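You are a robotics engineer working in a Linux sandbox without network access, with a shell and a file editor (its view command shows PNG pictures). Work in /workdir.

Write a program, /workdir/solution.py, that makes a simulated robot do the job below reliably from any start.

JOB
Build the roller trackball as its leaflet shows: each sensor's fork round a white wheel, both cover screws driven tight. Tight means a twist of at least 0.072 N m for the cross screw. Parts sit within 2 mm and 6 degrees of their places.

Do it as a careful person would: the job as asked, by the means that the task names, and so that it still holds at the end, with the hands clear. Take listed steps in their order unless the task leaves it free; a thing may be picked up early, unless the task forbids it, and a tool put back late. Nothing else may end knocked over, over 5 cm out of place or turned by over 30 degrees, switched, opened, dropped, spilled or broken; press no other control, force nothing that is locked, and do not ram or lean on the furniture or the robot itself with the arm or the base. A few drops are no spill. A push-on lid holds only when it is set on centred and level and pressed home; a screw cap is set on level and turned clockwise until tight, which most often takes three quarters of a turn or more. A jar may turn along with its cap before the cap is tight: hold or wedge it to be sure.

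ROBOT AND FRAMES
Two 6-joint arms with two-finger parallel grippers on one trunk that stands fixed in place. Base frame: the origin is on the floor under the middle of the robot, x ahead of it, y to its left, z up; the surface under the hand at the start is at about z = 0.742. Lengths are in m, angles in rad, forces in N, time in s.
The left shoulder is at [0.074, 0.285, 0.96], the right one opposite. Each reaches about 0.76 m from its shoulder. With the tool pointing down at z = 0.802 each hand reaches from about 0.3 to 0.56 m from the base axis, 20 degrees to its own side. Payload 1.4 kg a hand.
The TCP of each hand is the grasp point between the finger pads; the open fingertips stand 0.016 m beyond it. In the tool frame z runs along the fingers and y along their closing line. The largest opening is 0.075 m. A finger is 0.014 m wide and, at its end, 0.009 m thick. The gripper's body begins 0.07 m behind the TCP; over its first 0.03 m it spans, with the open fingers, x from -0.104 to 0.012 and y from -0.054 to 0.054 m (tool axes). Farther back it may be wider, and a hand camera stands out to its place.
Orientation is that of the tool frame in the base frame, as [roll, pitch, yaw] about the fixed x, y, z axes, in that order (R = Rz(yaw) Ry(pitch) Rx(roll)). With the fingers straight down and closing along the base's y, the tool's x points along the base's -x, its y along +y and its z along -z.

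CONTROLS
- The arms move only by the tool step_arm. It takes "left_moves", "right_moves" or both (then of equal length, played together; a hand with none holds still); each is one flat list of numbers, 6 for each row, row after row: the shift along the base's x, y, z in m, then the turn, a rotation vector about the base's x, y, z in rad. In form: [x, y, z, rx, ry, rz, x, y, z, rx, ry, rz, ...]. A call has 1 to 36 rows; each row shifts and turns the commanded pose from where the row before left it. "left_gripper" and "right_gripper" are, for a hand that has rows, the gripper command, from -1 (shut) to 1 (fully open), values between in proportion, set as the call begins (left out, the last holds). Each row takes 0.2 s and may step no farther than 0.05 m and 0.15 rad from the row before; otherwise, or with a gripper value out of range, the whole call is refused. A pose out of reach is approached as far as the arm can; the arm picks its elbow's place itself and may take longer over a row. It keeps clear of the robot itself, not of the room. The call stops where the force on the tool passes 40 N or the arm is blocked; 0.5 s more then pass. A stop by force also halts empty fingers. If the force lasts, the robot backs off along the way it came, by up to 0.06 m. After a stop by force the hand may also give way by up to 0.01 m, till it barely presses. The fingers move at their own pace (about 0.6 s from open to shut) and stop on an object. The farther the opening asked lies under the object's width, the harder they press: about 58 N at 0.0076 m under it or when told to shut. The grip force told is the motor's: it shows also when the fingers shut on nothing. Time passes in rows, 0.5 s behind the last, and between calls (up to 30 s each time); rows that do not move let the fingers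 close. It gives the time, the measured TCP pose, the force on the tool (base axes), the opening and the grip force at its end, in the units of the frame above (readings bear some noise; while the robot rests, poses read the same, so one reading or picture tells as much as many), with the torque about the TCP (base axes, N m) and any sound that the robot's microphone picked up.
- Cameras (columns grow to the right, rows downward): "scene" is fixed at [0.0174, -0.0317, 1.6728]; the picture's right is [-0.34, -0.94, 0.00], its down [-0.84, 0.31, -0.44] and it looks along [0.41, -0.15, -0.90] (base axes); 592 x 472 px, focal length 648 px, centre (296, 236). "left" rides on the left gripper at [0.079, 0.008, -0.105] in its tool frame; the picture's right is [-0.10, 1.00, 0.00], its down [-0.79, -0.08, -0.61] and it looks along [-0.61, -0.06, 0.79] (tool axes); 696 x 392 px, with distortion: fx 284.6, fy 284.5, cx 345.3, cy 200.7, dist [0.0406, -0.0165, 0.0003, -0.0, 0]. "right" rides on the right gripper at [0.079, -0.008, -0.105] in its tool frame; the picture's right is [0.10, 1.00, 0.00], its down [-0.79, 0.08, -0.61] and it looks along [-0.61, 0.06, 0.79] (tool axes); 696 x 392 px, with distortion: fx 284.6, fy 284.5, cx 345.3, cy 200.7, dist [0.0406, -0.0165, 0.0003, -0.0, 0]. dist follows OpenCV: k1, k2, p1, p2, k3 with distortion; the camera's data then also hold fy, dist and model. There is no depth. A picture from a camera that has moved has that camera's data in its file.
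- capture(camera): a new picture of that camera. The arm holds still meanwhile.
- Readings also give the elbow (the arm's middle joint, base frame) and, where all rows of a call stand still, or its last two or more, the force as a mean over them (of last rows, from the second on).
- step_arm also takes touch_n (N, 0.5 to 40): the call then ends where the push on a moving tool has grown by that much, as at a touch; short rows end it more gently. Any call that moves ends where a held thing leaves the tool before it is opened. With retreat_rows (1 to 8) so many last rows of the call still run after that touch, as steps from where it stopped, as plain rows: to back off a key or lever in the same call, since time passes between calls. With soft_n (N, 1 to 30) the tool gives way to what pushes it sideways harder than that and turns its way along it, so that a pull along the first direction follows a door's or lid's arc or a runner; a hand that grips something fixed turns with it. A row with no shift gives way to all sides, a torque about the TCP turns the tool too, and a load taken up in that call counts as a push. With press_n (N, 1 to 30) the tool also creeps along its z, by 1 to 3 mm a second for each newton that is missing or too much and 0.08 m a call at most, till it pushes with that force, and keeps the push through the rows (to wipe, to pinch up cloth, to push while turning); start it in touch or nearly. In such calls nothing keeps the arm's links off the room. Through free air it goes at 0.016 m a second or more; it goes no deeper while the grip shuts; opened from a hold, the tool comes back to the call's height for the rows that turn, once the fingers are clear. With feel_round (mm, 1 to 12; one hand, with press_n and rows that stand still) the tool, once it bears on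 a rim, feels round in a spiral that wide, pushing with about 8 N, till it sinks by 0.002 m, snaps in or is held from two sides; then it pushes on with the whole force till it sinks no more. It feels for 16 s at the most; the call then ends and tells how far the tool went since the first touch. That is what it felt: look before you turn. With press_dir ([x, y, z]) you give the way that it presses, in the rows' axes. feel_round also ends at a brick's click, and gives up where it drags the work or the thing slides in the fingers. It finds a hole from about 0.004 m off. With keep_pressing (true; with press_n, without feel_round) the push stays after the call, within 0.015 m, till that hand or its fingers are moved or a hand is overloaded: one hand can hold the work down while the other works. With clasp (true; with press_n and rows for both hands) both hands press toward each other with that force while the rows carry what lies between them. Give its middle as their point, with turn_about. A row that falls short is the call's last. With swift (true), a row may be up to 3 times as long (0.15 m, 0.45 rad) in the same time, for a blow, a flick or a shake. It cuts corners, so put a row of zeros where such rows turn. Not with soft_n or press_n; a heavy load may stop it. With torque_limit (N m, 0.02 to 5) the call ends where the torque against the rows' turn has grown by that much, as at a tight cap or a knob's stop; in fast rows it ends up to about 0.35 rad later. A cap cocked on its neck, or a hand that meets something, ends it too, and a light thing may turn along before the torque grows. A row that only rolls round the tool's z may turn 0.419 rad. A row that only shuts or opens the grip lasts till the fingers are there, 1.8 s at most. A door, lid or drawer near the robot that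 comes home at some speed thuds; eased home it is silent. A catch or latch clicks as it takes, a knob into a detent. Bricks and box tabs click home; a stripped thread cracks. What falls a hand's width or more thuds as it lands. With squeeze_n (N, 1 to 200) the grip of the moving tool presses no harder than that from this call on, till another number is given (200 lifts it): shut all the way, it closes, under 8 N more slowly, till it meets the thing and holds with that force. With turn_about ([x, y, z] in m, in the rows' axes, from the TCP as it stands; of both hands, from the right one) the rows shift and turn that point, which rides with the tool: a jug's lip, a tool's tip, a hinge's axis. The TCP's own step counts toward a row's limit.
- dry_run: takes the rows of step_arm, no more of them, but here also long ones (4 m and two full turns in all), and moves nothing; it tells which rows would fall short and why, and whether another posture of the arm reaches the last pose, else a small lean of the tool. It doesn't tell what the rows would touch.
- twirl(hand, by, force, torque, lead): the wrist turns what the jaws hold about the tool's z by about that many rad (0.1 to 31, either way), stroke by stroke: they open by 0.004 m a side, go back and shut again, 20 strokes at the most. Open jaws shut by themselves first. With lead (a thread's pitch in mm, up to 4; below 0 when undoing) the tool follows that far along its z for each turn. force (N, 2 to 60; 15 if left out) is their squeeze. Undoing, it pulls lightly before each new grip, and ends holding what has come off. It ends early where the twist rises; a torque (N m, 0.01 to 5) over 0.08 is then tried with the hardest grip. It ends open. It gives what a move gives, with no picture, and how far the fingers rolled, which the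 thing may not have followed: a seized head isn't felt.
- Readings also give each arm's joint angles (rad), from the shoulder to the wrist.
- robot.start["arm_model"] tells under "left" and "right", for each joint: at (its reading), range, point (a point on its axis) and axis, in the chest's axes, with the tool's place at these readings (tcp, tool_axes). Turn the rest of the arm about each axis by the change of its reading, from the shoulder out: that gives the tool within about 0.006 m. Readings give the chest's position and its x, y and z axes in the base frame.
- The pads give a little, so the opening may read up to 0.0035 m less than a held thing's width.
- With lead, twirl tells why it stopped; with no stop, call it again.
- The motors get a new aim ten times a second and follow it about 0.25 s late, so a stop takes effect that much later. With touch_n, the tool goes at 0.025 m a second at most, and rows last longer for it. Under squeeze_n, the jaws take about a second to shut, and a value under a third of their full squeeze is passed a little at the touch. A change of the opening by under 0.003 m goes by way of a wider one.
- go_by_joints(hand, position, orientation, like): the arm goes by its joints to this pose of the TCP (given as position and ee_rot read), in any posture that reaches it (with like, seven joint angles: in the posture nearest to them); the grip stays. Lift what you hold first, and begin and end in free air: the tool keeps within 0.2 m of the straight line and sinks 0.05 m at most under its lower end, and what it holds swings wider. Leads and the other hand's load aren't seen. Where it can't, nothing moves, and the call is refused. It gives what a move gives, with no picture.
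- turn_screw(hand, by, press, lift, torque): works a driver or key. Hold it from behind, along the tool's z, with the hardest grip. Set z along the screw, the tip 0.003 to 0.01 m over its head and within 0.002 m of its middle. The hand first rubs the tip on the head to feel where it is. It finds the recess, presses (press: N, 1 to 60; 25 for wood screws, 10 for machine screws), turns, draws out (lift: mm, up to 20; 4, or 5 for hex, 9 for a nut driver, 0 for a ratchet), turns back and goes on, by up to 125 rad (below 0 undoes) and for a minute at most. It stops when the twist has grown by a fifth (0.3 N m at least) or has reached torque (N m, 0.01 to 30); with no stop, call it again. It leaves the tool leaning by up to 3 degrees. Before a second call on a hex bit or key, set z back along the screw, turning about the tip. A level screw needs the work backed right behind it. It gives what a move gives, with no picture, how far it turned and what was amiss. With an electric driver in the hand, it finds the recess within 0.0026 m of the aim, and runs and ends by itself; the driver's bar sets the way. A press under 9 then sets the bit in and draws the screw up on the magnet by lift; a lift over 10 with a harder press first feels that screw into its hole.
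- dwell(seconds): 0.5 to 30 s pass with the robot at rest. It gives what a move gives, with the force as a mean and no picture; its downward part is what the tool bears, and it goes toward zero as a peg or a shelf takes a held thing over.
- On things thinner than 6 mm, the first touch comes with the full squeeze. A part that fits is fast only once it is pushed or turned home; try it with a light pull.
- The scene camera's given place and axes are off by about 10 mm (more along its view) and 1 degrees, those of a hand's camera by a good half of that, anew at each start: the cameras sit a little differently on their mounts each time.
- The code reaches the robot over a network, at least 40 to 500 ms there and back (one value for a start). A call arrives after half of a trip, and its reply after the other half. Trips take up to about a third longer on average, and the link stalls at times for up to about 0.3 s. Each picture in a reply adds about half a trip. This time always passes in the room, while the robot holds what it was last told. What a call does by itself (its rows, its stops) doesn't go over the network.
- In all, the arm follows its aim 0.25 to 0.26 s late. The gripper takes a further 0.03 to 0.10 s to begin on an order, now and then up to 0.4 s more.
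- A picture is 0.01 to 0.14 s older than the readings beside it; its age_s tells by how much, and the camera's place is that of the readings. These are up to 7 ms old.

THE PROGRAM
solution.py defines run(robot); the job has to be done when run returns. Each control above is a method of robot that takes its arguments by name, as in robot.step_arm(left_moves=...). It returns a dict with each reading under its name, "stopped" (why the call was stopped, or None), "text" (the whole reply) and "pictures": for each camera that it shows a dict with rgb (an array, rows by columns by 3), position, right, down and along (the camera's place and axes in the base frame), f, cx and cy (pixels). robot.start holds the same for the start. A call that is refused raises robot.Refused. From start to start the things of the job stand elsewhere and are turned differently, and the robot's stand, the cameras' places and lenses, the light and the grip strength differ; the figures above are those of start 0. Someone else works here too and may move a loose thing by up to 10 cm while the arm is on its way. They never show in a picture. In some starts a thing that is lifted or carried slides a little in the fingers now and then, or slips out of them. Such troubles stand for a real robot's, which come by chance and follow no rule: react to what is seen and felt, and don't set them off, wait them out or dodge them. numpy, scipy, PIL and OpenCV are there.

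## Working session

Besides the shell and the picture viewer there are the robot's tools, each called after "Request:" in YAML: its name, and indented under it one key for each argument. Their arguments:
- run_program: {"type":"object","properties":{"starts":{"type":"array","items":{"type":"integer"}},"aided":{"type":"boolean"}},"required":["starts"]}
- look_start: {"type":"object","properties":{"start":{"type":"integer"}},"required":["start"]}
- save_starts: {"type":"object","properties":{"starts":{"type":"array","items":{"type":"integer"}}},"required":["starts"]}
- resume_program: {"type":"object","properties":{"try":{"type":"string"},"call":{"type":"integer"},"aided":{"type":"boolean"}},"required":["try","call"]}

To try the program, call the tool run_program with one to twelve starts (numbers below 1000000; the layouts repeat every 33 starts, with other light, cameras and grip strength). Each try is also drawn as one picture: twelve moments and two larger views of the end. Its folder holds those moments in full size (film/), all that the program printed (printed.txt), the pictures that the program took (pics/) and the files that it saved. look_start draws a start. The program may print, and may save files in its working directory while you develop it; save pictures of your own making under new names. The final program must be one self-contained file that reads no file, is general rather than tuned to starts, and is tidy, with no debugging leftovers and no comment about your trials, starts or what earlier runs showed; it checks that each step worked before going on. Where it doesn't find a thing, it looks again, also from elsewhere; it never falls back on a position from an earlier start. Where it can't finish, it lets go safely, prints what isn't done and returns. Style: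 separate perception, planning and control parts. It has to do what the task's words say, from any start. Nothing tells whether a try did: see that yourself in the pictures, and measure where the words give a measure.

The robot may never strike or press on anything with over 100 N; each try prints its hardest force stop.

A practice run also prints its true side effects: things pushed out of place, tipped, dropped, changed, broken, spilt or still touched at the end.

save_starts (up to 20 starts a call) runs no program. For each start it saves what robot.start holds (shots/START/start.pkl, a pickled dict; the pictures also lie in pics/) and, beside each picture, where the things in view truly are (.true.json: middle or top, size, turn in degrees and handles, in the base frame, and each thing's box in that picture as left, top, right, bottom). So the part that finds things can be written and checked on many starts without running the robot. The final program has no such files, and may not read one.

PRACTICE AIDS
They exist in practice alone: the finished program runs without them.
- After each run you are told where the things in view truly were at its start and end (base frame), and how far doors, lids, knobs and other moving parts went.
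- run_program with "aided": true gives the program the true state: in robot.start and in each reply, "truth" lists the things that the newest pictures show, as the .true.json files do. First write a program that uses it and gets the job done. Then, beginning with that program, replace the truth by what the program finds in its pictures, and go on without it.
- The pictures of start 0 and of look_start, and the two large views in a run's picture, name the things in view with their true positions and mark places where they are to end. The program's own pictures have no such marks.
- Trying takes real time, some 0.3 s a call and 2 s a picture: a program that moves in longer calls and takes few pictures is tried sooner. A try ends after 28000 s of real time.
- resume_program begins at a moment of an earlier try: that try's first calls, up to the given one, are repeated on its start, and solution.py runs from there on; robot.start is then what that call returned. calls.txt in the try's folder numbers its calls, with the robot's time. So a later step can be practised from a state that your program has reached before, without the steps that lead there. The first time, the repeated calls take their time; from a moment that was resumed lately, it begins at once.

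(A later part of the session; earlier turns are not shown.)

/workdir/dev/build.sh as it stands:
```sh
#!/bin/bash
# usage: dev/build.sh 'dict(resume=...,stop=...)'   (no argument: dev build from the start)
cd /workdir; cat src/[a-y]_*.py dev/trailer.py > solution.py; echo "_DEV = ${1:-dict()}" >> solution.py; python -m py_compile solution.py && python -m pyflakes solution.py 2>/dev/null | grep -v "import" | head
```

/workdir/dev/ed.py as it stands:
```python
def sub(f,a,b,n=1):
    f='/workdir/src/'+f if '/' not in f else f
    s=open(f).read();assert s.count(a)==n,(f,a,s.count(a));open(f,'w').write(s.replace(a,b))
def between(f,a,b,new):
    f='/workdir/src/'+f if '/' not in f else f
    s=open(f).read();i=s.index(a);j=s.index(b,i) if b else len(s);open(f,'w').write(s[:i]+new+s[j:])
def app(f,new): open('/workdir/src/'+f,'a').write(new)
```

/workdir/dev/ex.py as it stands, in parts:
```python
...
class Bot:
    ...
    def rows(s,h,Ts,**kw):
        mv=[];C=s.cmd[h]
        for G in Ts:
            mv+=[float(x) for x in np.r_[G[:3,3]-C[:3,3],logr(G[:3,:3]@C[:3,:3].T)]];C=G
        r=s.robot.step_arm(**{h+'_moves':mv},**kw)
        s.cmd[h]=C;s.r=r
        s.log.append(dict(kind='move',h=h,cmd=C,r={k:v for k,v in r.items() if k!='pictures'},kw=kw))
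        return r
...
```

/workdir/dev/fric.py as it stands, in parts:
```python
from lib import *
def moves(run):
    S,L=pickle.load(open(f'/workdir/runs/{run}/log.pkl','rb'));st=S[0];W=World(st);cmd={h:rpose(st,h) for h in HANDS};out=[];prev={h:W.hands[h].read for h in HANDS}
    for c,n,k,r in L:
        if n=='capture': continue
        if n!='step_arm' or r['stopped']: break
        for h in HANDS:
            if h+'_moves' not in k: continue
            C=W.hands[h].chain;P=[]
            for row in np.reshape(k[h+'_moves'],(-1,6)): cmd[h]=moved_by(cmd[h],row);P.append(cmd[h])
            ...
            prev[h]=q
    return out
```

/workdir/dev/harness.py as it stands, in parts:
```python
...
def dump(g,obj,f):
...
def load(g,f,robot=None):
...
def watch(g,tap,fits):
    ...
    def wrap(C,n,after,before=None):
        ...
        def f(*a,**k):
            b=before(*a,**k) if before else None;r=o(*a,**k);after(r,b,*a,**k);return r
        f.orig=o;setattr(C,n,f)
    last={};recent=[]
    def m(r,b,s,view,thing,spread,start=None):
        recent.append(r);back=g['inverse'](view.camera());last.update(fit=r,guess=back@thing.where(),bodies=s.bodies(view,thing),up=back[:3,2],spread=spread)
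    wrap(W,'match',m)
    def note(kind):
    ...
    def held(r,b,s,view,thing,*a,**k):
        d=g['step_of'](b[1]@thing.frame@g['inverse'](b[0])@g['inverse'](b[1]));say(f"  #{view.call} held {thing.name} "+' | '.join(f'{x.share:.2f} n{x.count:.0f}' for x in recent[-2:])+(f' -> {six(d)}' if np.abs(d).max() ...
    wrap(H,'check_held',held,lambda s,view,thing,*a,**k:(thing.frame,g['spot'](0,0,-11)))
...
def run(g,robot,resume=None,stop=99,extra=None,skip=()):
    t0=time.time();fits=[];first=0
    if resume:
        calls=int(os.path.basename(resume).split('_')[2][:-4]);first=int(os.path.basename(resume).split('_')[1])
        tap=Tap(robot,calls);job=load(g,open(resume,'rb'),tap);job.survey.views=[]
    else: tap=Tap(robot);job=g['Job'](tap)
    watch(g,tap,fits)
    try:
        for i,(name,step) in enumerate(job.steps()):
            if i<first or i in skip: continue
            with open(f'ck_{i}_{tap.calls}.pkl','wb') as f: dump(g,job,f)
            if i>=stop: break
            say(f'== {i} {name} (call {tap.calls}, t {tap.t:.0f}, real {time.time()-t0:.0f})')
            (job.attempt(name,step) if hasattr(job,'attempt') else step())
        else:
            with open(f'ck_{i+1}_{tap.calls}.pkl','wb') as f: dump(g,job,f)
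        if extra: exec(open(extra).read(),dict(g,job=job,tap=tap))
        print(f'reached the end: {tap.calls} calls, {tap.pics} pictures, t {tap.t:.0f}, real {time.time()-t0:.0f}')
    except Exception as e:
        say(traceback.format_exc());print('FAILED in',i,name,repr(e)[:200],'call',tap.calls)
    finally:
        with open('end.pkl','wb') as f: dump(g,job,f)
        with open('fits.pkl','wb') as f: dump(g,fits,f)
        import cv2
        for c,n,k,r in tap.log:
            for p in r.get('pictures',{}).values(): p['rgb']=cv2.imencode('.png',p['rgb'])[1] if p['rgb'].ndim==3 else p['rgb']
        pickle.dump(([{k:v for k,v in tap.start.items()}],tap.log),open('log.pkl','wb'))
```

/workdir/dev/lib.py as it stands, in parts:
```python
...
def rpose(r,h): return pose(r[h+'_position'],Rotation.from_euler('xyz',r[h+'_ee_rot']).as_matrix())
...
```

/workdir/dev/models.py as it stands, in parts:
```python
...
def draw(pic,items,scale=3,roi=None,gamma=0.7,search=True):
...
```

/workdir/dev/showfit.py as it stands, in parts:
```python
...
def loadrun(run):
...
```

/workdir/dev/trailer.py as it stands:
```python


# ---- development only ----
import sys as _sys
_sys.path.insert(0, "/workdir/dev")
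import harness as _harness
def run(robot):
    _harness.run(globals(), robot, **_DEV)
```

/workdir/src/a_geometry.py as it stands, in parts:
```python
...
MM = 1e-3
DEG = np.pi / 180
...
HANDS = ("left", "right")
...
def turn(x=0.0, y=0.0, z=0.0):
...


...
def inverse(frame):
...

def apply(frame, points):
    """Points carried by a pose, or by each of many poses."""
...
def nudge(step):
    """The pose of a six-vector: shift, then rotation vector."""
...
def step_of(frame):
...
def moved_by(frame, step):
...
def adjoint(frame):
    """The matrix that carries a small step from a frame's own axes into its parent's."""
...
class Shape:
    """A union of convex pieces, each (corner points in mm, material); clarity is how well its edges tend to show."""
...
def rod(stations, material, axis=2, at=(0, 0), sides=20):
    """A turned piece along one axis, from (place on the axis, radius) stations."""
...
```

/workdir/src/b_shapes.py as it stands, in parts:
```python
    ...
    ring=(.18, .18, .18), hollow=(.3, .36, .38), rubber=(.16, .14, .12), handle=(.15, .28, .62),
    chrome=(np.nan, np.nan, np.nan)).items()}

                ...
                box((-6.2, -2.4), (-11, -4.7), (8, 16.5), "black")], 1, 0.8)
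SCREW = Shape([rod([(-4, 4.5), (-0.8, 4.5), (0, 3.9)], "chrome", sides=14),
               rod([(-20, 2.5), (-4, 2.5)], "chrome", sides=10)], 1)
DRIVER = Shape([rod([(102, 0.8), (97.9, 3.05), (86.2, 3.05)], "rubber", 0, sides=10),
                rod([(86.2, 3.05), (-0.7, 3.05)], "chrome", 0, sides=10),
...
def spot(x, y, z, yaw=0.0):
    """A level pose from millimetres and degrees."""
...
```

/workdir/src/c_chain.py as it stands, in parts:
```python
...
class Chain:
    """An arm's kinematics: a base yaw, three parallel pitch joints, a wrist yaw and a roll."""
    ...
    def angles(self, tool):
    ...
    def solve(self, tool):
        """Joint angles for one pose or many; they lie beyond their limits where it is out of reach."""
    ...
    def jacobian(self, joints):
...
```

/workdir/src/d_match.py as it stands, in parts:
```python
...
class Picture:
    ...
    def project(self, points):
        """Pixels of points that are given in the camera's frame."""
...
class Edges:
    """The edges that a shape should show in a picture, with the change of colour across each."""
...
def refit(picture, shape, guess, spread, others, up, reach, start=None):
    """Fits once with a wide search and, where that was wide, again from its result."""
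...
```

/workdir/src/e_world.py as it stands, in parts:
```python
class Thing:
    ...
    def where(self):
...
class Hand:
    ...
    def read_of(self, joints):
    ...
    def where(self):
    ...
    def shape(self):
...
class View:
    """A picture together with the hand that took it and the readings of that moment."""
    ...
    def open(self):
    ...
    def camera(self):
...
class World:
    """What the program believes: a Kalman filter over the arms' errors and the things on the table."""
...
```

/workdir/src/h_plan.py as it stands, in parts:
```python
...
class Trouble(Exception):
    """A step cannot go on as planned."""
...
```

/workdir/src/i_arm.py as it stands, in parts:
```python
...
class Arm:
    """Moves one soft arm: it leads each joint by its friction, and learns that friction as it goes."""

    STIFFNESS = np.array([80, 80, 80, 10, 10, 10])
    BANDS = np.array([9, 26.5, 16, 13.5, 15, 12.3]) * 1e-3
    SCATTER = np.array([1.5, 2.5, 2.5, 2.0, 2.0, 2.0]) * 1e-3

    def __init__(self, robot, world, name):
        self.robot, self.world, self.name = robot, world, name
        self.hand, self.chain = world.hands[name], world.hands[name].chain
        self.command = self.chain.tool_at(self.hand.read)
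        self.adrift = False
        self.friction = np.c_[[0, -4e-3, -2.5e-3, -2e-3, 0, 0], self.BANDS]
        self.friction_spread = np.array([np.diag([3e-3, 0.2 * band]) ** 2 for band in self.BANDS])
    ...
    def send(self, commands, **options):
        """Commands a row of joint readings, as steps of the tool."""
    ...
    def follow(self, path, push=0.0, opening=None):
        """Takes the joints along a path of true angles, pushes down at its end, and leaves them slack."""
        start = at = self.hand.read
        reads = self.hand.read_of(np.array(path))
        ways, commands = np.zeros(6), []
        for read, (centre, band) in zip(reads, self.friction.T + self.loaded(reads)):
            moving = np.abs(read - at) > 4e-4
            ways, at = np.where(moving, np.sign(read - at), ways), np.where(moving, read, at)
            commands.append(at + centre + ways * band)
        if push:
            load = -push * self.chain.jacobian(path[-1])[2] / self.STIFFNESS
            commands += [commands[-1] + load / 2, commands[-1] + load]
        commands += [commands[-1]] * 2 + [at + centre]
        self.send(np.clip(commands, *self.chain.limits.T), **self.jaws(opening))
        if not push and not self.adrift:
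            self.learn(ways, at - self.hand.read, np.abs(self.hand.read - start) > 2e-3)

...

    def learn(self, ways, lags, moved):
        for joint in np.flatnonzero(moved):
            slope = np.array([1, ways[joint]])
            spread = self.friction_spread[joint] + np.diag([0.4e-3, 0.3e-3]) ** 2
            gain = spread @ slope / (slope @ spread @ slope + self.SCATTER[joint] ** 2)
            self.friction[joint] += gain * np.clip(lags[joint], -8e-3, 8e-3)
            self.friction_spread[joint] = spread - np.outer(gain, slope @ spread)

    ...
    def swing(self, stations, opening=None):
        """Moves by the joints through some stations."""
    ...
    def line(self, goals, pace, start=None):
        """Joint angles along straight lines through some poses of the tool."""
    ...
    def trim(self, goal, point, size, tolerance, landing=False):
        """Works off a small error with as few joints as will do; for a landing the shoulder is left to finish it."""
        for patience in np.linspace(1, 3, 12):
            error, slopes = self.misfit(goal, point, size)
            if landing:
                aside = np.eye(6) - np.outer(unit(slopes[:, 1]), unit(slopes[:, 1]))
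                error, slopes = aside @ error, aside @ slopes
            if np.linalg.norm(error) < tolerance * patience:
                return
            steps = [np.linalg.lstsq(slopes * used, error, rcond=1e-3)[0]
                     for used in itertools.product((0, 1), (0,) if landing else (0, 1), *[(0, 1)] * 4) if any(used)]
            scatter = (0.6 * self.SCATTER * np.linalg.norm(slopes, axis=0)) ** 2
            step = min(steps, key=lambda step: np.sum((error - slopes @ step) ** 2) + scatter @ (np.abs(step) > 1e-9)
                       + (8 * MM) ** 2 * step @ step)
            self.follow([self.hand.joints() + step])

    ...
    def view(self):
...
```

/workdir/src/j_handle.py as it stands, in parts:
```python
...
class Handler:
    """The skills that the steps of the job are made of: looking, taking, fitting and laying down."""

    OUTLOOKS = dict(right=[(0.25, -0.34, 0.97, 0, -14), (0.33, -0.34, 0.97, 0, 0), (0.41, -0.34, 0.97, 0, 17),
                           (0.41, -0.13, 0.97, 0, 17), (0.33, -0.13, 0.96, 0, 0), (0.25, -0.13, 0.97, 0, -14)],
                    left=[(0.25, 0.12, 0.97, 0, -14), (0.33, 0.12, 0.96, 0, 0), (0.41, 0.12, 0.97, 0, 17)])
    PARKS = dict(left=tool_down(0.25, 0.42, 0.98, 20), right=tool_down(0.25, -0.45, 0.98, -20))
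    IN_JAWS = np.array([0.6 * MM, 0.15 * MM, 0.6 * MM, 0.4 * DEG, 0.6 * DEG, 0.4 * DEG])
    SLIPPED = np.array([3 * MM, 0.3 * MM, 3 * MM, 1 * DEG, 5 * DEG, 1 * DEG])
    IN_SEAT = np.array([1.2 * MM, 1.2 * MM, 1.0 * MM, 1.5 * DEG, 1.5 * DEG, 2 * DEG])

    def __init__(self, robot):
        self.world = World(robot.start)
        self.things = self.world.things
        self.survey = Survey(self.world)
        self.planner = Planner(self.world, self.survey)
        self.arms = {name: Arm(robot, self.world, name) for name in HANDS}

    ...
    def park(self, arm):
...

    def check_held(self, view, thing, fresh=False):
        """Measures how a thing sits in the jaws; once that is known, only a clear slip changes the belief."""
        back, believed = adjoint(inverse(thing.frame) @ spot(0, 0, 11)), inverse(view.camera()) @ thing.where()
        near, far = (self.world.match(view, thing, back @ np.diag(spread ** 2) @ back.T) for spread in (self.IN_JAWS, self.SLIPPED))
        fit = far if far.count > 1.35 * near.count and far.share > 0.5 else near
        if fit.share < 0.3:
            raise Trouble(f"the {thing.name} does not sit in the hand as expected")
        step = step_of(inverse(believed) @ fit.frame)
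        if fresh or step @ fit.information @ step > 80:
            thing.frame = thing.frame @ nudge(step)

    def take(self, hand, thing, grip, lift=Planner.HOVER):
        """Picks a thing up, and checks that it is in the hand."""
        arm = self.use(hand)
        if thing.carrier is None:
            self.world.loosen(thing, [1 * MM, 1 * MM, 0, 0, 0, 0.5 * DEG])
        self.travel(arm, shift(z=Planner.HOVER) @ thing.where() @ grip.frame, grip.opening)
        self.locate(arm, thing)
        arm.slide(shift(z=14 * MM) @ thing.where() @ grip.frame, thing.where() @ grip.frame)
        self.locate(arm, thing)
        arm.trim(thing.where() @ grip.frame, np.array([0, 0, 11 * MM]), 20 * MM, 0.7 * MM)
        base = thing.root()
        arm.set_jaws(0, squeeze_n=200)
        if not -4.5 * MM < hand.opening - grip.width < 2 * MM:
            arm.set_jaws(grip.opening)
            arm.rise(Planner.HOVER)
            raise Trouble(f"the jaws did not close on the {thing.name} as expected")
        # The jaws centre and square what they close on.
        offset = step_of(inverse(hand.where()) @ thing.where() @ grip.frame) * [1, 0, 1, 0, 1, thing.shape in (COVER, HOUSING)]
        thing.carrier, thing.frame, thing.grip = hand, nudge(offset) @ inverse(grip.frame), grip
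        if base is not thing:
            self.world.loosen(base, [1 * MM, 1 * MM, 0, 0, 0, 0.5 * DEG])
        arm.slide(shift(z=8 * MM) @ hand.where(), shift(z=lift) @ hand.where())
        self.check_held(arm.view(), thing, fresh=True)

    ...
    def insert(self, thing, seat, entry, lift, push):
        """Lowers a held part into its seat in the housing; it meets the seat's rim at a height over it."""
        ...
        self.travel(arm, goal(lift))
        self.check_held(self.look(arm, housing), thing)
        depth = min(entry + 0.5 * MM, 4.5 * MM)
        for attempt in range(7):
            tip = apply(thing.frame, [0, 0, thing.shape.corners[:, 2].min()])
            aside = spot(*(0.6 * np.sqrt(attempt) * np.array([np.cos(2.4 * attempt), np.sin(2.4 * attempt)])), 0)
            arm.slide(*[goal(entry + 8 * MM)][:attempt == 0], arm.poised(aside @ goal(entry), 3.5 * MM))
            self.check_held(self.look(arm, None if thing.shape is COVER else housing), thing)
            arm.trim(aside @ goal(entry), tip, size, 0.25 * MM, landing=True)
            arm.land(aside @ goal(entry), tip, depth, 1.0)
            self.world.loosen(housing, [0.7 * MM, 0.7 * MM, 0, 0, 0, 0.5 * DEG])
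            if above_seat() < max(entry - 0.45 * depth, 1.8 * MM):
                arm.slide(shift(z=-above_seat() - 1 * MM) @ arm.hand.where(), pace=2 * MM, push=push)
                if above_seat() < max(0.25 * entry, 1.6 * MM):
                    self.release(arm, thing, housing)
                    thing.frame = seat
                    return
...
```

```bash
cd /workdir; cat > tmp/t21.py <<'EOF'
import sys;sys.path.insert(0,'/workdir/dev')
from fric import *
R=[]
for run in('015_start4','017_start4','015_start0'):
  S,L=pickle.load(open(f'/workdir/runs/{run}/log.pkl','rb'));W=World(S[0])
  for m in moves(run):
    C=W.hands[m['h']].chain;bend=C.angles(m['T'])[2]
    if run[:3]=='017' and 49<=m['c']<=60: print(m['c'],round(bend,2),m['q'])
    if m['way'][2] and run[:3]=='015': R.append((bend,m['lead'][2]*1e3*m['way'][2],m['n'],m['moved'][2]*1e3))
R=np.array(R)
for a in np.arange(.2,2.2,.2):
    k=(R[:,0]>a)&(R[:,0]<a+.2)
    print(round(a,1),R[k,1].round(0))
print(C.limits)
EOF
OMP_NUM_THREADS=1 python tmp/t21.py; python - <<'EOF'
import pickle
S,L=pickle.load(open('/workdir/runs/017_start4/log.pkl','rb'))
for c,n,k,r in L:
    if n=='step_arm' and 49<=c<=62: print(c,r['right_force'],r['right_moment'],r['right_joint angles'],r['right_position'],[k for k in r if 'right' in k and '_' not in k][1:])
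EOF
```

```text
49 0.57 [0.46 1.1  0.81 1.23 1.57 1.46]
51 0.64 [0.46 1.14 0.88 1.13 1.57 1.45]
53 0.63 [0.46 1.14 0.87 1.13 1.57 1.46]
54 0.63 [0.46 1.14 0.87 1.13 1.57 1.46]
55 0.63 [0.46 1.14 0.87 1.12 1.56 1.46]
56 0.65 [0.46 1.14 0.89 1.12 1.56 1.46]
57 0.65 [0.46 1.14 0.89 1.12 1.56 1.46]
58 0.65 [0.46 1.14 0.89 1.12 1.56 1.46]
59 0.65 [0.46 1.14 0.89 1.12 1.56 1.46]
60 0.65 [0.46 1.14 0.89 1.12 1.56 1.46]
0.2 []
0.4 [34.  9. 12. 13. 11. 31. 17. 29. 15. 15. 30.]
0.6 [11. 21. 14. 21. 21. 12.]
0.8 [16. 15. 22. 25. 16. 18. 20. 13. 20. 18. 26. 10. 11. 20. 19. 23.]
1.0 [ 9. 21. 15. 11. 21. 17.  8. 16. 24. 14.  3.]
1.2 [20. 19. 26. 10.  6. -4. 10.]
1.4 [16. 17. 23. 17. 20. 21. 16. 17. 17. 27. 17. 23.  1. 10.]
1.6 [15. 17. 14. 18. 18. 23. 21.  7.  8. 10. 13. 17.]
1.8 [ 8. 13. 18.]
2.0 []
[[-2.58  3.02]
 [-1.54  2.06]
 [ 0.44  3.05]
 [-1.54  1.54]
 [ 0.03  3.11]
 [-2.06  2.06]]
49 [0.1, 0.7, -0.5] [-0.01, -0.01, 0.0] [0.463, 1.1, 0.0, 0.81, 1.227, 1.566, 1.456] [0.4899, -0.0359, 0.8147] []
51 [-3.7, -2.4, 0.2] [0.03, -0.01, 0.01] [0.461, 1.138, 0.0, 0.876, 1.129, 1.566, 1.454] [0.4891, -0.0372, 0.7798] []
53 [-0.1, -0.4, 1.6] [-0.09, -0.08, -0.02] [0.461, 1.136, 0.0, 0.871, 1.126, 1.564, 1.456] [0.4912, -0.0363, 0.7814] []
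54 [0.5, 0.3, 1.5] [-0.04, -0.12, -0.05] [0.461, 1.136, 0.0, 0.873, 1.126, 1.564, 1.456] [0.4912, -0.0363, 0.7813] []
55 [-0.5, 0.2, 1.8] [-0.06, -0.12, 0.01] [0.461, 1.136, 0.0, 0.873, 1.124, 1.564, 1.456] [0.4912, -0.0362, 0.7813] []
56 [-0.3, -0.2, 0.5] [-0.03, -0.07, -0.02] [0.461, 1.136, 0.0, 0.894, 1.122, 1.564, 1.456] [0.4863, -0.0386, 0.7763] []
57 [-1.7, -0.7, 0.9] [-0.01, -0.05, -0.01] [0.459, 1.136, 0.0, 0.894, 1.122, 1.562, 1.456] [0.4865, -0.0385, 0.7764] []
58 [-1.6, -0.3, 0.1] [-0.03, -0.01, -0.02] [0.461, 1.136, 0.0, 0.894, 1.121, 1.564, 1.456] [0.4865, -0.0381, 0.7765] []
59 [0.3, 1.1, 0.3] [0.01, -0.03, 0.0] [0.459, 1.136, 0.0, 0.894, 1.121, 1.564, 1.457] [0.4868, -0.0385, 0.7764] []
60 [-1.5, -1.2, -0.5] [-0.02, -0.04, -0.02] [0.461, 1.136, 0.0, 0.894, 1.121, 1.564, 1.457] [0.4866, -0.0382, 0.7764] []
61 [-2.3, -1.3, -0.2] [0.01, 0.02, 0.02] [0.461, 1.136, 0.0, 0.894, 1.121, 1.564, 1.457] [0.4868, -0.0382, 0.7765] []
62 [1.7, 0.1, 1.0] [0.01, 0.0, 0.02] [0.461, 1.091, 0.0, 0.834, 1.218, 1.564, 1.457] [0.4876, -0.0378, 0.8137] []
```

```bash
cd /workdir; cat > tmp/t22.py <<'EOF'
import sys;sys.path.insert(0,'/workdir/dev')
from lib import *
run=sys.argv[1];S,L=pickle.load(open(f'/workdir/runs/{run}/log.pkl','rb'));st=S[0];W=World(st);cmd={h:rpose(st,h) for h in HANDS}
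np.set_printoptions(precision=1,suppress=True,linewidth=200,formatter=dict(float=lambda x:f'{x:5.1f}'))
for c,n,k,r in L:
    if n!='step_arm': continue
    for h in HANDS:
        if h+'_moves' not in k: continue
        C=W.hands[h].chain
        for row in np.reshape(k[h+'_moves'],(-1,6)): cmd[h]=moved_by(cmd[h],row)
        Q=C.solve(cmd[h]);q=C.solve(rpose(r,h));j=np.array(r[h+'_joint angles'])[Chain.JOINTS]
        tau=C.jacobian(q).T@np.r_[r[h+'_force'],r[h+'_moment']]/Arm.STIFFNESS
        if int(sys.argv[2])<=c<=int(sys.argv[3]): print(c,h[0],'cmd-q',(Q-q)*1e3,'cmd-enc',(Q-j)*1e3,'-tau/k',-tau*1e3,r['time'])
EOF
OMP_NUM_THREADS=1 python tmp/t22.py 017_start4 28 62
```

```text
28 r cmd-q [ -4.4   0.2  -1.3   1.6   4.5   0.0] cmd-enc [ -5.2   0.6  -0.5   0.2   3.4  -0.2] -tau/k [  3.0  -2.0  -2.7 -10.4 -11.2   1.1] 101.6
30 r cmd-q [  1.0  -0.2  -4.0   1.9  -1.7  -4.9] cmd-enc [  1.2   0.9  -4.2   1.1  -2.1  -4.0] -tau/k [ -2.7  -5.6  -7.1 -23.4   9.0   0.5] 105.1
32 r cmd-q [  0.4  -0.8  -2.5   1.0  -1.7  -5.4] cmd-enc [  1.2   0.9  -4.2   1.1  -2.1  -4.0] -tau/k [  3.1  -5.6  -5.9 -15.8 -13.5  -0.5] 107.3
33 r cmd-q [  1.5  -8.6  -1.3  -0.5   0.9  -1.1] cmd-enc [  2.0  -7.6  -1.9  -0.9  -0.2  -0.1] -tau/k [ -0.8  -3.1  -0.4   7.2   0.9  -2.2] 110.4
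35 r cmd-q [ -2.6  -9.7   1.7  -1.1   0.7   1.5] cmd-enc [ -1.6  -9.1   0.5   0.2   1.4   2.0] -tau/k [  0.3  -4.9  -0.9  19.8  -5.2   1.2] 117.2
37 r cmd-q [ -0.9  -8.9  -3.3  -0.6   2.9  -3.8] cmd-enc [ -0.2  -8.7  -2.8  -0.1   1.1  -2.6] -tau/k [  2.4  -4.3  -3.2  -1.7 -11.9   6.2] 121.6
39 r cmd-q [ -2.9  -5.6  -1.2   0.4  -0.3  -4.6] cmd-enc [ -2.0  -5.1  -0.2   1.4  -1.1  -3.3] -tau/k [  0.7  -2.4   0.4  13.1   3.0  -1.8] 124.3
40 r cmd-q [  0.4  -6.3  -0.8  -1.2  -0.9  -1.7] cmd-enc [  1.6  -6.8   0.2  -0.1  -0.2  -0.0] -tau/k [ -0.1  -1.2   0.3   8.6   1.1  -1.8] 125.8
41 r cmd-q [ -0.7  -6.7  -0.2  -1.3  -4.1  -1.9] cmd-enc [ -0.1  -6.8   0.2   0.1  -3.5   0.2] -tau/k [  3.6  -2.0  -0.2   6.6 -12.7  -1.1] 127.3
42 r cmd-q [ -1.7  -6.9  -0.3  -0.5  -2.3   0.1] cmd-enc [ -0.6  -6.5  -0.4   1.7  -1.3   0.6] -tau/k [  2.4  -2.2  -1.7   0.1 -10.3   4.7] 128.7
43 r cmd-q [ -2.7  -6.0  -1.7   0.4  -2.7  -2.9] cmd-enc [ -2.2  -4.9  -0.9   1.2  -1.3  -2.9] -tau/k [  1.1  -3.1  -0.8   9.1  -4.4  -1.9] 130.2
44 r cmd-q [ -1.5  -5.3  -2.8  -0.5  -0.4   0.3] cmd-enc [ -0.8  -3.6  -4.1   0.2  -0.6  -1.5] -tau/k [  0.1  -3.2  -1.0   7.7   0.7  -0.4] 133.8
45 r cmd-q [  1.5  -5.8  -1.6   0.1   1.7  -2.8] cmd-enc [  1.5  -5.8  -1.5   0.3   1.7  -1.2] -tau/k [  2.6  -0.4  -4.0 -21.7  -6.9   1.8] 135.9
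46 r cmd-q [  1.2  -5.8  -1.1  -0.3   1.7  -3.0] cmd-enc [  1.5  -5.8  -1.5   0.3   1.7  -1.2] -tau/k [  0.2  -0.5  -2.0 -12.3  -0.7   0.2] 137.2
47 r cmd-q [ -0.9 -13.3   5.0  -1.7  -0.9   0.9] cmd-enc [ -1.0 -10.7   2.8  -0.2  -0.0   0.3] -tau/k [ -0.6   3.0   2.1  -1.4   2.0   0.1] 140.2
49 r cmd-q [ -1.0  -8.6   2.6  -0.5  -1.5   0.3] cmd-enc [ -1.3  -7.1  -0.0   0.2  -2.3  -0.3] -tau/k [ -3.4  -2.2  -0.2  10.3   6.1  -2.0] 146.1
51 r cmd-q [ -0.4  -0.7  -4.3  -2.4  -3.5  -2.2] cmd-enc [ -0.1  -2.7  -0.3  -5.7  -3.8  -1.3] -tau/k [  0.6  -8.4 -15.1 -103.1  -5.2  20.4] 149.9
53 r cmd-q [ -0.7 -10.0  25.3 -16.8  -2.6  -0.4] cmd-enc [ -0.9  -7.8  23.6 -14.7  -1.5   1.1] -tau/k [  2.1   9.5   4.3  -3.8  -9.7  -0.6] 152.1
54 r cmd-q [ -1.2  -8.3  22.1 -14.3  -4.0  -0.8] cmd-enc [ -1.4  -6.0  18.6 -12.5  -3.0   0.7] -tau/k [  0.7  11.5   7.8  22.4  -1.5  -7.5] 153.5
55 r cmd-q [ -1.3  -5.4  16.5  -9.5  -3.8  -0.9] cmd-enc [ -1.4  -5.8  18.4 -10.4  -3.0   0.7] -tau/k [ -2.9  11.1   5.2  -1.1   4.0   2.4] 155.0
56 r cmd-q [ -0.7  -9.8   5.9 -15.4  -1.7  -0.1] cmd-enc [ -1.3  -8.1   3.7 -13.7  -2.7   0.8] -tau/k [  0.3   2.8   0.8  -4.0  -4.3  -0.4] 156.4
57 r cmd-q [ -1.1  -6.3  -0.8  -8.9  -2.9  -0.7] cmd-enc [  0.2  -6.4  -0.1 -10.4  -2.1   0.1] -tau/k [ -1.7   1.7  -3.6 -40.6   3.0   7.0] 157.9
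58 r cmd-q [ -1.9  -9.5   5.0 -13.8  -2.9   0.5] cmd-enc [ -1.9  -8.1   2.4 -12.4  -4.1   0.1] -tau/k [ -3.4  -3.1  -5.5 -38.1   4.6   4.6] 159.4
59 r cmd-q [ -0.8  -7.2   0.4  -9.4  -2.3  -1.0] cmd-enc [  0.8  -6.6  -0.5  -9.3  -1.5   1.2] -tau/k [ -4.9   3.9   4.1  21.1  15.1  -3.7] 160.8
60 r cmd-q [ -1.3  -8.8   3.3 -11.4  -1.7   1.2] cmd-enc [ -1.6  -7.5   1.3 -10.6  -2.9   1.4] -tau/k [  1.7  -7.0  -8.1 -42.0 -12.7   6.4] 162.3
61 r cmd-q [ -1.7  -6.3  -0.7  -7.6  -3.5   0.7] cmd-enc [ -1.6  -7.5   1.3 -10.6  -3.0   1.4] -tau/k [ -0.8  -7.4 -10.5 -64.5  -1.5  13.6] 163.6
62 r cmd-q [ -1.0  -2.2  -0.2  -1.0   0.4  -0.6] cmd-enc [ -1.1  -1.9  -2.7   0.9   0.2  -0.1] -tau/k [  4.8   8.9   8.4  37.5  -5.7  -4.5] 166.6
```

```bash
cd /workdir; cat > tmp/x_loop.py <<'EOF'
import time,pickle
arm=job.arms['right'];job.park(job.arms['left']);R=[]
for q in([0.46,1.0,0.88,1.27,1.57,1.45],[0.5,0.75,1.5,0.88,1.57,0.0]):
    q=np.array(q);arm.swing([q])
    for j,step,n,wait in((3,4e-3,9,0),(2,4e-3,10,0),(3,12e-3,3,2),(2,13e-3,3,2)):
        arm.swing([q+np.eye(6)[j]*-0.05]);arm.swing([q]);rows=[]
        for k in [*range(1,n),*range(n,-n,-1),*range(-n,n+1)]:
            c=q+np.eye(6)[j]*k*step;time.sleep(wait);arm.send([c]*2);r=tap.log[-1][3]
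            rows.append([k*step,*(arm.hand.read-q),*(np.array(r['right_joint angles'])[Chain.JOINTS]-q)])
        R.append((j,np.array(rows)))
pickle.dump(R,open('loops.pkl','wb'))
EOF
dev/build.sh 'dict(stop=0,extra="/workdir/tmp/x_loop.py")'
```

```text
(no output)
```

Request:
run_program:
  starts: [4]

```text
start 4: the program ran to its end; ended at 427 s after 269 calls; force stops 0; side effects: none; picture: runs/018_start4/film.png
truly, at the start (base frame, m): trackball housing middle [0.375, -0.088, 0.762], turned 4.0 degrees; encoder roller middle [0.512, 0.114, 0.76], turned -86.0 degrees; encoder roller middle [0.515, 0.063, 0.76], turned -86.0 degrees; brass idler roller middle [0.513, 0.012, 0.76], turned -86.0 degrees; optical fork sensor middle [0.269, -0.303, 0.756], turned 30.0 degrees; optical fork sensor middle [0.515, -0.226, 0.756], turned 1.0 degrees; red ball middle [0.554, -0.054, 0.775], turned 94.0 degrees; trackball cover middle [0.381, -0.235, 0.757], turned -92.0 degrees; cross screw middle [0.488, -0.037, 0.758], turned 94.0 degrees; cross screw middle [0.491, -0.078, 0.758], turned 94.0 degrees; red plug middle [0.303, 0.181, 0.748], turned -90.0 degrees; green plug middle [0.258, 0.181, 0.748], turned -90.0 degrees; blue plug middle [0.348, 0.181, 0.748], turned -90.0 degrees; white trackball middle [0.311, -0.368, 0.76], turned 123.0 degrees; yellow plug middle [0.393, 0.181, 0.748], turned -90.0 degrees; yellow parts tray middle [0.311, -0.368, 0.75], turned 123.0 degrees
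truly, at the end (base frame, m): trackball housing middle [0.375, -0.088, 0.762], turned 4.0 degrees; encoder roller middle [0.512, 0.114, 0.76], turned -86.0 degrees; encoder roller middle [0.515, 0.063, 0.76], turned -86.0 degrees; brass idler roller middle [0.513, 0.012, 0.76], turned -86.0 degrees; optical fork sensor middle [0.269, -0.303, 0.756], turned 30.0 degrees; optical fork sensor middle [0.515, -0.226, 0.756], turned 1.0 degrees; red ball middle [0.554, -0.054, 0.775], turned 94.0 degrees; trackball cover middle [0.381, -0.235, 0.757], turned -92.0 degrees; cross screw middle [0.488, -0.037, 0.758], turned 94.0 degrees; cross screw middle [0.491, -0.078, 0.758], turned 94.0 degrees; blue screwdriver middle [0.332, 0.034, 0.757], turned 12.0 degrees; roller rest middle [0.524, 0.022, 0.751], turned -86.0 degrees; white trackball middle [0.311, -0.368, 0.76], turned 123.0 degrees; yellow parts tray middle [0.311, -0.368, 0.75], turned 123.0 degrees; yellow plug middle [0.393, 0.181, 0.748], turned -90.0 degrees; blue plug middle [0.348, 0.181, 0.748], turned -90.0 degrees
reached the end: 269 calls, 0 pictures, t 427, real 298
```

```bash
cd /workdir; cat > tmp/t23.py <<'EOF'
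import pickle,numpy as np,cv2
R=pickle.load(open('/workdir/runs/018_start4/loops.pkl','rb'));ims=[]
for j,r in R:
    im=np.full((330,310,3),255,np.uint8);P=lambda x,y:(int(155+x*3600),int(165-y*3600))
    for g in range(-40,41,10): cv2.line(im,P(g/1e3,-.05),P(g/1e3,.05),(225,)*3 if g else (150,)*3);cv2.line(im,P(-.05,g/1e3),P(.05,g/1e3),(225,)*3 if g else (150,)*3)
    for col,c in(((0,0,255),1+j),((255,0,0),7+j),((0,160,0),7+(2 if j==3 else 3)),((0,160,220),8)):
        for a,b in zip(r,r[1:]): cv2.line(im,P(a[0],a[c]),P(b[0],b[c]),col,1,cv2.LINE_AA);cv2.circle(im,P(b[0],b[c]),2,col,-1)
    cv2.putText(im,f'J{j+1}',(5,15),0,.5,(0,0,0));ims.append(im)
cv2.imwrite('/workdir/tmp/v.png',np.vstack([np.hstack(ims[:4]),np.hstack(ims[4:])]))
EOF
python tmp/t23.py
```

```text
(no output)
```

View /workdir/tmp/v.png

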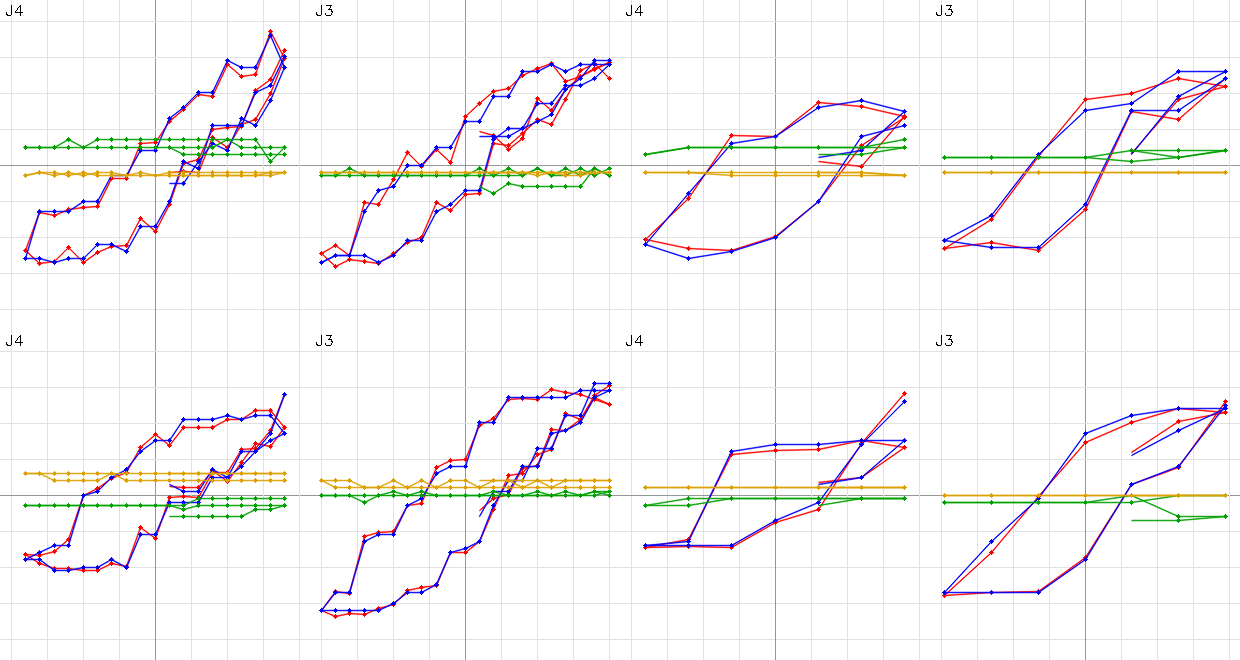

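```bash
cd /workdir; python - <<'EOF'
import sys;sys.path.insert(0,'/workdir/dev')
from ed import *
sub('i_arm.py',"self.learn(ways, at - self.hand.read, np.abs(self.hand.read - start) > 2e-3)","self.learn(ways, at - self.hand.read)")
sub('i_arm.py',"start = at = self.hand.read\n        reads = self.hand.read_of(np.array(path))","at, reads = self.hand.read, self.hand.read_of(np.array(path))")
sub('i_arm.py',"def learn(self, ways, lags, moved):\n        for joint in np.flatnonzero(moved):","def learn(self, ways, lags):\n        for joint in np.flatnonzero(ways):")
sub('i_arm.py',"np.diag([0.4e-3, 0.3e-3]) ** 2","np.diag([1.0e-3, 0.5e-3]) ** 2")
sub('i_arm.py',"SCATTER = np.array([1.5, 2.5, 2.5, 2.0, 2.0, 2.0]) * 1e-3","SCATTER = np.array([2.0, 3.0, 3.5, 3.0, 2.0, 2.0]) * 1e-3")
sub('i_arm.py',"np.linspace(1, 3, 12)","np.linspace(1, 2.4, 12)")
sub('j_handle.py',"tip, size, 0.25 * MM, landing=True)","tip, size, 0.35 * MM, landing=True)")
sub('/workdir/dev/harness.py',"b=before(*a,**k) if before else None;r=o(*a,**k);after(r,b,*a,**k);return r","""b=before(*a,**k) if before else None
            try: r=o(*a,**k)
            except Exception:
                if n=='check_held': after(None,b,*a,**k)
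                raise
            after(r,b,*a,**k);return r""")
EOF
OMP_NUM_THREADS=1 python - <<'EOF'
import sys;sys.path.insert(0,'/workdir/dev')
from showfit import *
F,pic,bodies,L=loadrun('017_start4');job=harness.load(globals(),open('runs/017_start4/end.pkl','rb'))
h=job.world.hands['right'];t=job.things['screw 1'];f=F[-1]
ims=[]
for c in(50,52,63):
    f=dict(([x for x in F if x['call']==c and x['name']=='screw 1'] or [dict(f,call=c,frame=inverse(h.mount)@t.frame)])[0]);p=pic(f)
    m=p.project(apply(f['frame'],[0,0,-.008]));x,y=(m-[22,27]).astype(int)
    im=cv2.resize((255*np.clip(p.rgb[y:y+54,x:x+44,::-1],0,1)**.7).astype(np.uint8),None,fx=9,fy=9,interpolation=cv2.INTER_CUBIC);ims.append(im.copy())
    e=Edges(p,SCREW,f['frame'],[(h.shape(),inverse(h.mount))] if c==63 else bodies(f),f['up'])
    for q in e.pixels: cv2.circle(im,tuple(np.rint(((q-[x,y]+.5)*9-.5)*16).astype(int)),24,(0,0,255),-1,cv2.LINE_AA,4)
    ims.append(im)
cv2.imwrite('tmp/v.png',np.vstack([np.hstack(ims[::2]),np.hstack(ims[1::2])]))
EOF
```

```text
(no output)
```

View /workdir/tmp/v.png

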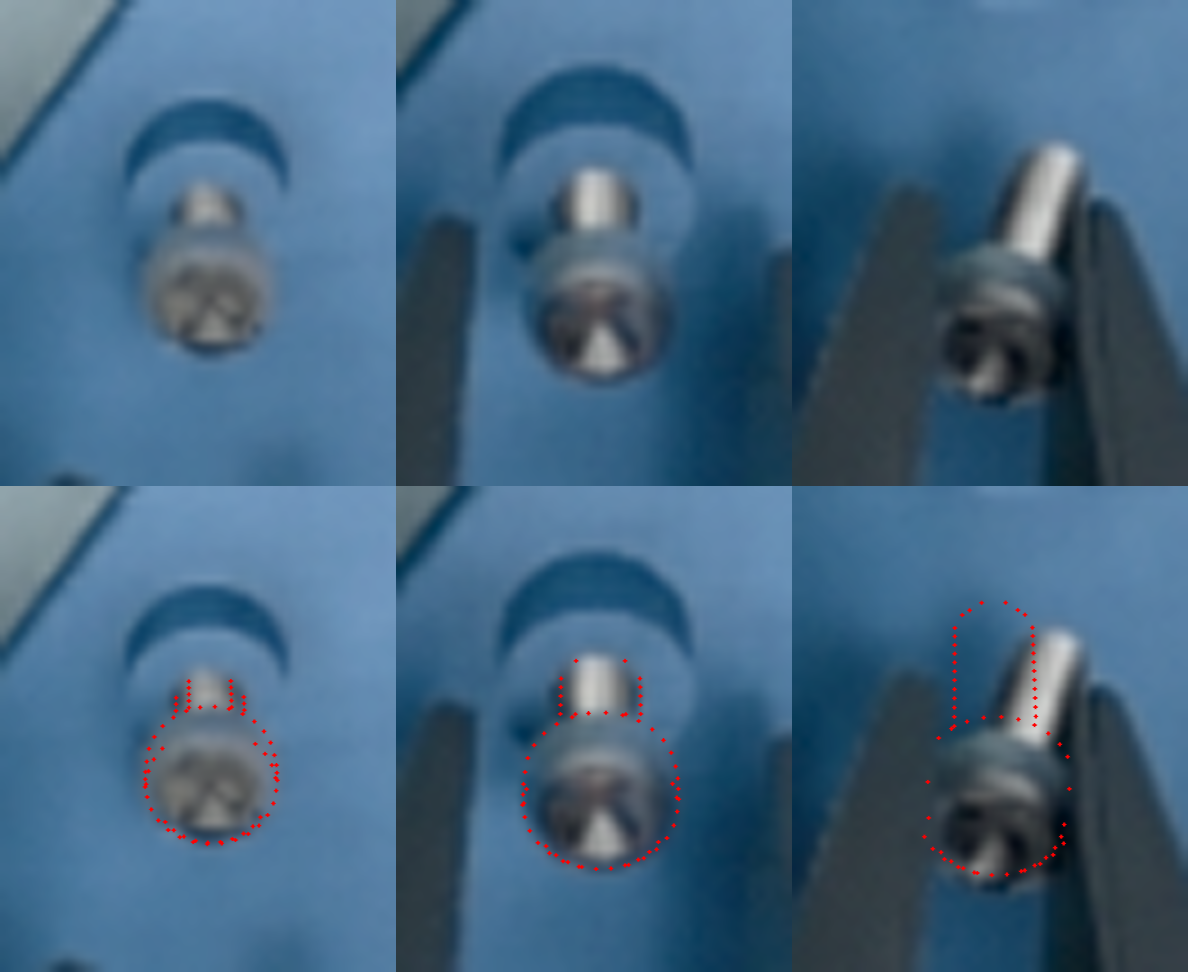

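```bash
cd /workdir; python - <<'EOF'
import sys;sys.path.insert(0,'/workdir/dev')
from ed import *
between('j_handle.py',"    def check_held","    def take(",'''    def check_held(self, view, thing, fresh=False):
        """Measures how a thing sits in the jaws; once that is known, only a clear slip changes the belief."""
        pivot, believed = inverse(thing.frame) @ spot(0, 0, 11), inverse(view.camera()) @ thing.where()

        def match(spread, start=None):
            return self.world.match(view, thing, adjoint(pivot) @ np.diag(spread ** 2) @ adjoint(pivot).T, start)

        if thing.shape is SCREW:
            fit = max((match(self.COCKED, believed @ pivot @ turn(x=sideways * DEG, y=forward * DEG) @ inverse(pivot))
                       for sideways in (0, -6, 6, -12, 12, -18, 18) for forward in (0, -10, 10)), key=lambda fit: fit.count)
        else:
            near, far = match(self.IN_JAWS), match(self.SLIPPED)
            fit = far if far.count > 1.35 * near.count and far.share > 0.5 else near
        if fit.share < 0.3:
            raise Trouble(f"the {thing.name} does not sit in the hand as expected")
        step = step_of(inverse(believed) @ fit.frame)
        if fresh or step @ fit.information @ step > 80:
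            thing.frame = thing.frame @ nudge(step)

''')
sub('j_handle.py',"    IN_SEAT =","    COCKED = np.array([0.6 * MM, 0.3 * MM, 0.6 * MM, 10 * DEG, 4 * DEG, 0.4 * DEG])\n    IN_SEAT =")
sub('j_handle.py',"20 * MM, 0.7 * MM)","20 * MM, 0.35 * MM if thing.shape is SCREW else 0.6 * MM)")
sub('/workdir/dev/harness.py',"for x in recent[-2:])","for x in (recent[-2:] if thing.shape is not g['SCREW'] else [max(recent[-21:],key=lambda f:f.count)]))")
EOF
OMP_NUM_THREADS=1 python - <<'EOF'
import sys;sys.path.insert(0,'/workdir/dev')
from showfit import *
F,pic,bodies,L=loadrun('017_start4');job=harness.load(globals(),open('runs/017_start4/end.pkl','rb'))
h=job.world.hands['right'];t=job.things['screw 1'];v=View(h,pic(dict(F[-1],call=63)));f0=t.frame
job.check_held(v,t,True);print(step_of(spot(0,0,-11)@t.frame@inverse(f0)@spot(0,0,11))/np.array([MM]*3+[DEG]*3))
f=job.world.match(v,t,np.ones(6)*1e-5);print(f.share,f.count)
cv2.imwrite('tmp/v.png',draw(v.picture,[(SCREW,inverse(h.mount)@t.frame),(h.shape(),inverse(h.mount))],9,show=1))
EOF
ls runs/017_start4/ck*
```

```text
[-0.39 -0.03 -0.16 -8.02 -0.5   0.02]
0.47081128471009026 42.84382690861821
runs/017_start4/ck_0_0.pkl
runs/017_start4/ck_1_27.pkl
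runs/017_start4/ck_8_27.pkl
runs/017_start4/ck_9_48.pkl
```

View /workdir/tmp/v.png

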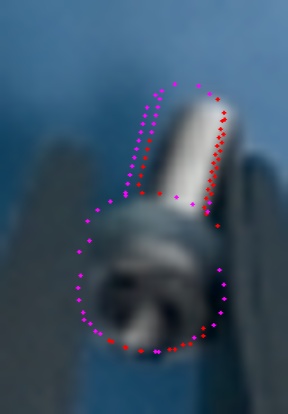

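```bash
cd /workdir; python - <<'EOF'
import sys;sys.path.insert(0,'/workdir/dev')
from ed import *
between('b_shapes.py',"SCREW = Shape","DRIVER = ",'''SCREW = Shape([rod([(-4, 4.4), (-0.8, 4.4), (0, 3.9)], "zinc"), rod([(-20, 2.5), (-4, 2.5)], "zinc")], 0.8)
''')
sub('b_shapes.py',"    chrome=(np.nan","    zinc=(.3, .28, .26), chrome=(np.nan")
EOF
OMP_NUM_THREADS=1 python - <<'EOF'
import sys;sys.path.insert(0,'/workdir/dev')
from showfit import *
F,pic,bodies,L=loadrun('017_start4');job=harness.load(globals(),open('runs/017_start4/end.pkl','rb'))
h=job.world.hands['right'];t=job.things['screw 1'];v=View(h,pic(dict(F[-1],call=63)));f0=t.frame
job.check_held(v,t,True);print(step_of(spot(0,0,-11)@t.frame@inverse(f0)@spot(0,0,11))/np.array([MM]*3+[DEG]*3))
f=job.world.match(v,t,np.ones(6)*1e-5);print(f.share,f.count)
ims=[draw(v.picture,[(SCREW,inverse(h.mount)@t.frame),(h.shape(),inverse(h.mount))],9,show=1)]
for f in F:
    if f['name']=='screw 1':
        p=pic(f);r=refit(p,SCREW,f['guess'],f['spread'],bodies(f),f['up'],5);print(r.share,r.count,step_of(inverse(f['guess'])@r.frame)*1e3)
        ims.append(draw(p,[(SCREW,r.frame)]+bodies(f),9,show=1))
H=max(i.shape[0] for i in ims);cv2.imwrite('tmp/v.png',np.hstack([np.pad(i,((0,H-i.shape[0]),(0,4),(0,0))) for i in ims]))
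EOF
```

```text
[ -0.48  -0.24  -0.41 -12.8   -2.14   0.01]
0.36660412956125654 23.46266429192042
0.4602065773386327 29.45322094967249 [-0.37  0.02 -0.22 -2.75  1.33  0.12]
0.48113904320647055 28.868342592388235 [ 0.09  0.08 -0.08  0.16 -1.25 -1.39]
```

View /workdir/tmp/v.png

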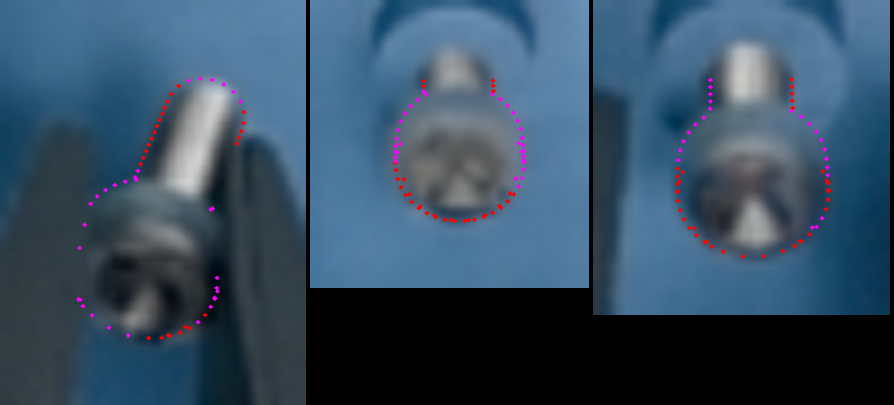

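```bash
cd /workdir; sed -i 's/"zinc")\], 0.8)/"zinc")], 0.8, 0.7)/' src/b_shapes.py; dev/build.sh 'dict(resume="/workdir/runs/017_start4/ck_9_48.pkl",extra="/workdir/tmp/x_screw.py")'; python - <<'EOF'
import sys;sys.path.insert(0,'/workdir/dev')
from ed import *
sub('/workdir/dev/harness.py',"t0=time.time();fits=[];first=0","t0=time.time();fits=[];first=0;i=-1;name=''")
sub('/workdir/dev/harness.py',"            with open(f'ck_{i+1}_","            with open(f'ck_{max(i+1,first)}_")
EOF
```

```text
(no output)
```

Request:
resume_program:
  try: "017_start4"
  call: 48

```text
start 4: the program ran to its end; ended at 298 s after 74 calls; force stops 0; side effects: none; picture: runs/019_start4/film.png
truly, at the start (base frame, m): trackball housing middle [0.375, -0.088, 0.762], turned 4.0 degrees; encoder roller middle [0.512, 0.114, 0.76], turned -86.0 degrees; encoder roller middle [0.515, 0.063, 0.76], turned -86.0 degrees; brass idler roller middle [0.513, 0.012, 0.76], turned -86.0 degrees; optical fork sensor middle [0.269, -0.303, 0.756], turned 30.0 degrees; optical fork sensor middle [0.515, -0.226, 0.756], turned 1.0 degrees; red ball middle [0.554, -0.054, 0.775], turned 94.0 degrees; trackball cover middle [0.381, -0.235, 0.757], turned -92.0 degrees; cross screw middle [0.488, -0.037, 0.758], turned 94.0 degrees; cross screw middle [0.491, -0.078, 0.758], turned 94.0 degrees; red plug middle [0.303, 0.181, 0.748], turned -90.0 degrees; green plug middle [0.258, 0.181, 0.748], turned -90.0 degrees; blue plug middle [0.348, 0.181, 0.748], turned -90.0 degrees; white trackball middle [0.311, -0.368, 0.76], turned 123.0 degrees; yellow plug middle [0.393, 0.181, 0.748], turned -90.0 degrees; yellow parts tray middle [0.311, -0.368, 0.75], turned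 123.0 degrees
truly, at the end (base frame, m): trackball housing middle [0.375, -0.088, 0.762], turned 4.0 degrees; encoder roller middle [0.512, 0.114, 0.76], turned -86.0 degrees; encoder roller middle [0.515, 0.063, 0.76], turned -86.0 degrees; brass idler roller middle [0.513, 0.012, 0.76], turned -86.0 degrees; optical fork sensor middle [0.515, -0.226, 0.756], turned 1.0 degrees; red ball middle [0.554, -0.054, 0.775], turned 94.0 degrees; trackball cover middle [0.375, -0.088, 0.779], turned 4.0 degrees; cross screw middle [0.43, -0.17, 0.745], turned -12.0 degrees; cross screw middle [0.336, -0.048, 0.789], turned -136.0 degrees; blue screwdriver middle [0.332, 0.034, 0.757], turned 12.0 degrees; roller rest middle [0.524, 0.022, 0.751], turned -86.0 degrees; blue plug middle [0.348, 0.181, 0.748], turned -90.0 degrees; red plug middle [0.303, 0.181, 0.748], turned -90.0 degrees; yellow plug middle [0.393, 0.181, 0.748], turned -90.0 degrees; green plug middle [0.258, 0.181, 0.748], turned -90.0 degrees; yellow parts tray middle [0.311, -0.368, 0.75], turned 123.0 degrees
reached the end: 122 calls, 16 pictures, t 298, real 133
```

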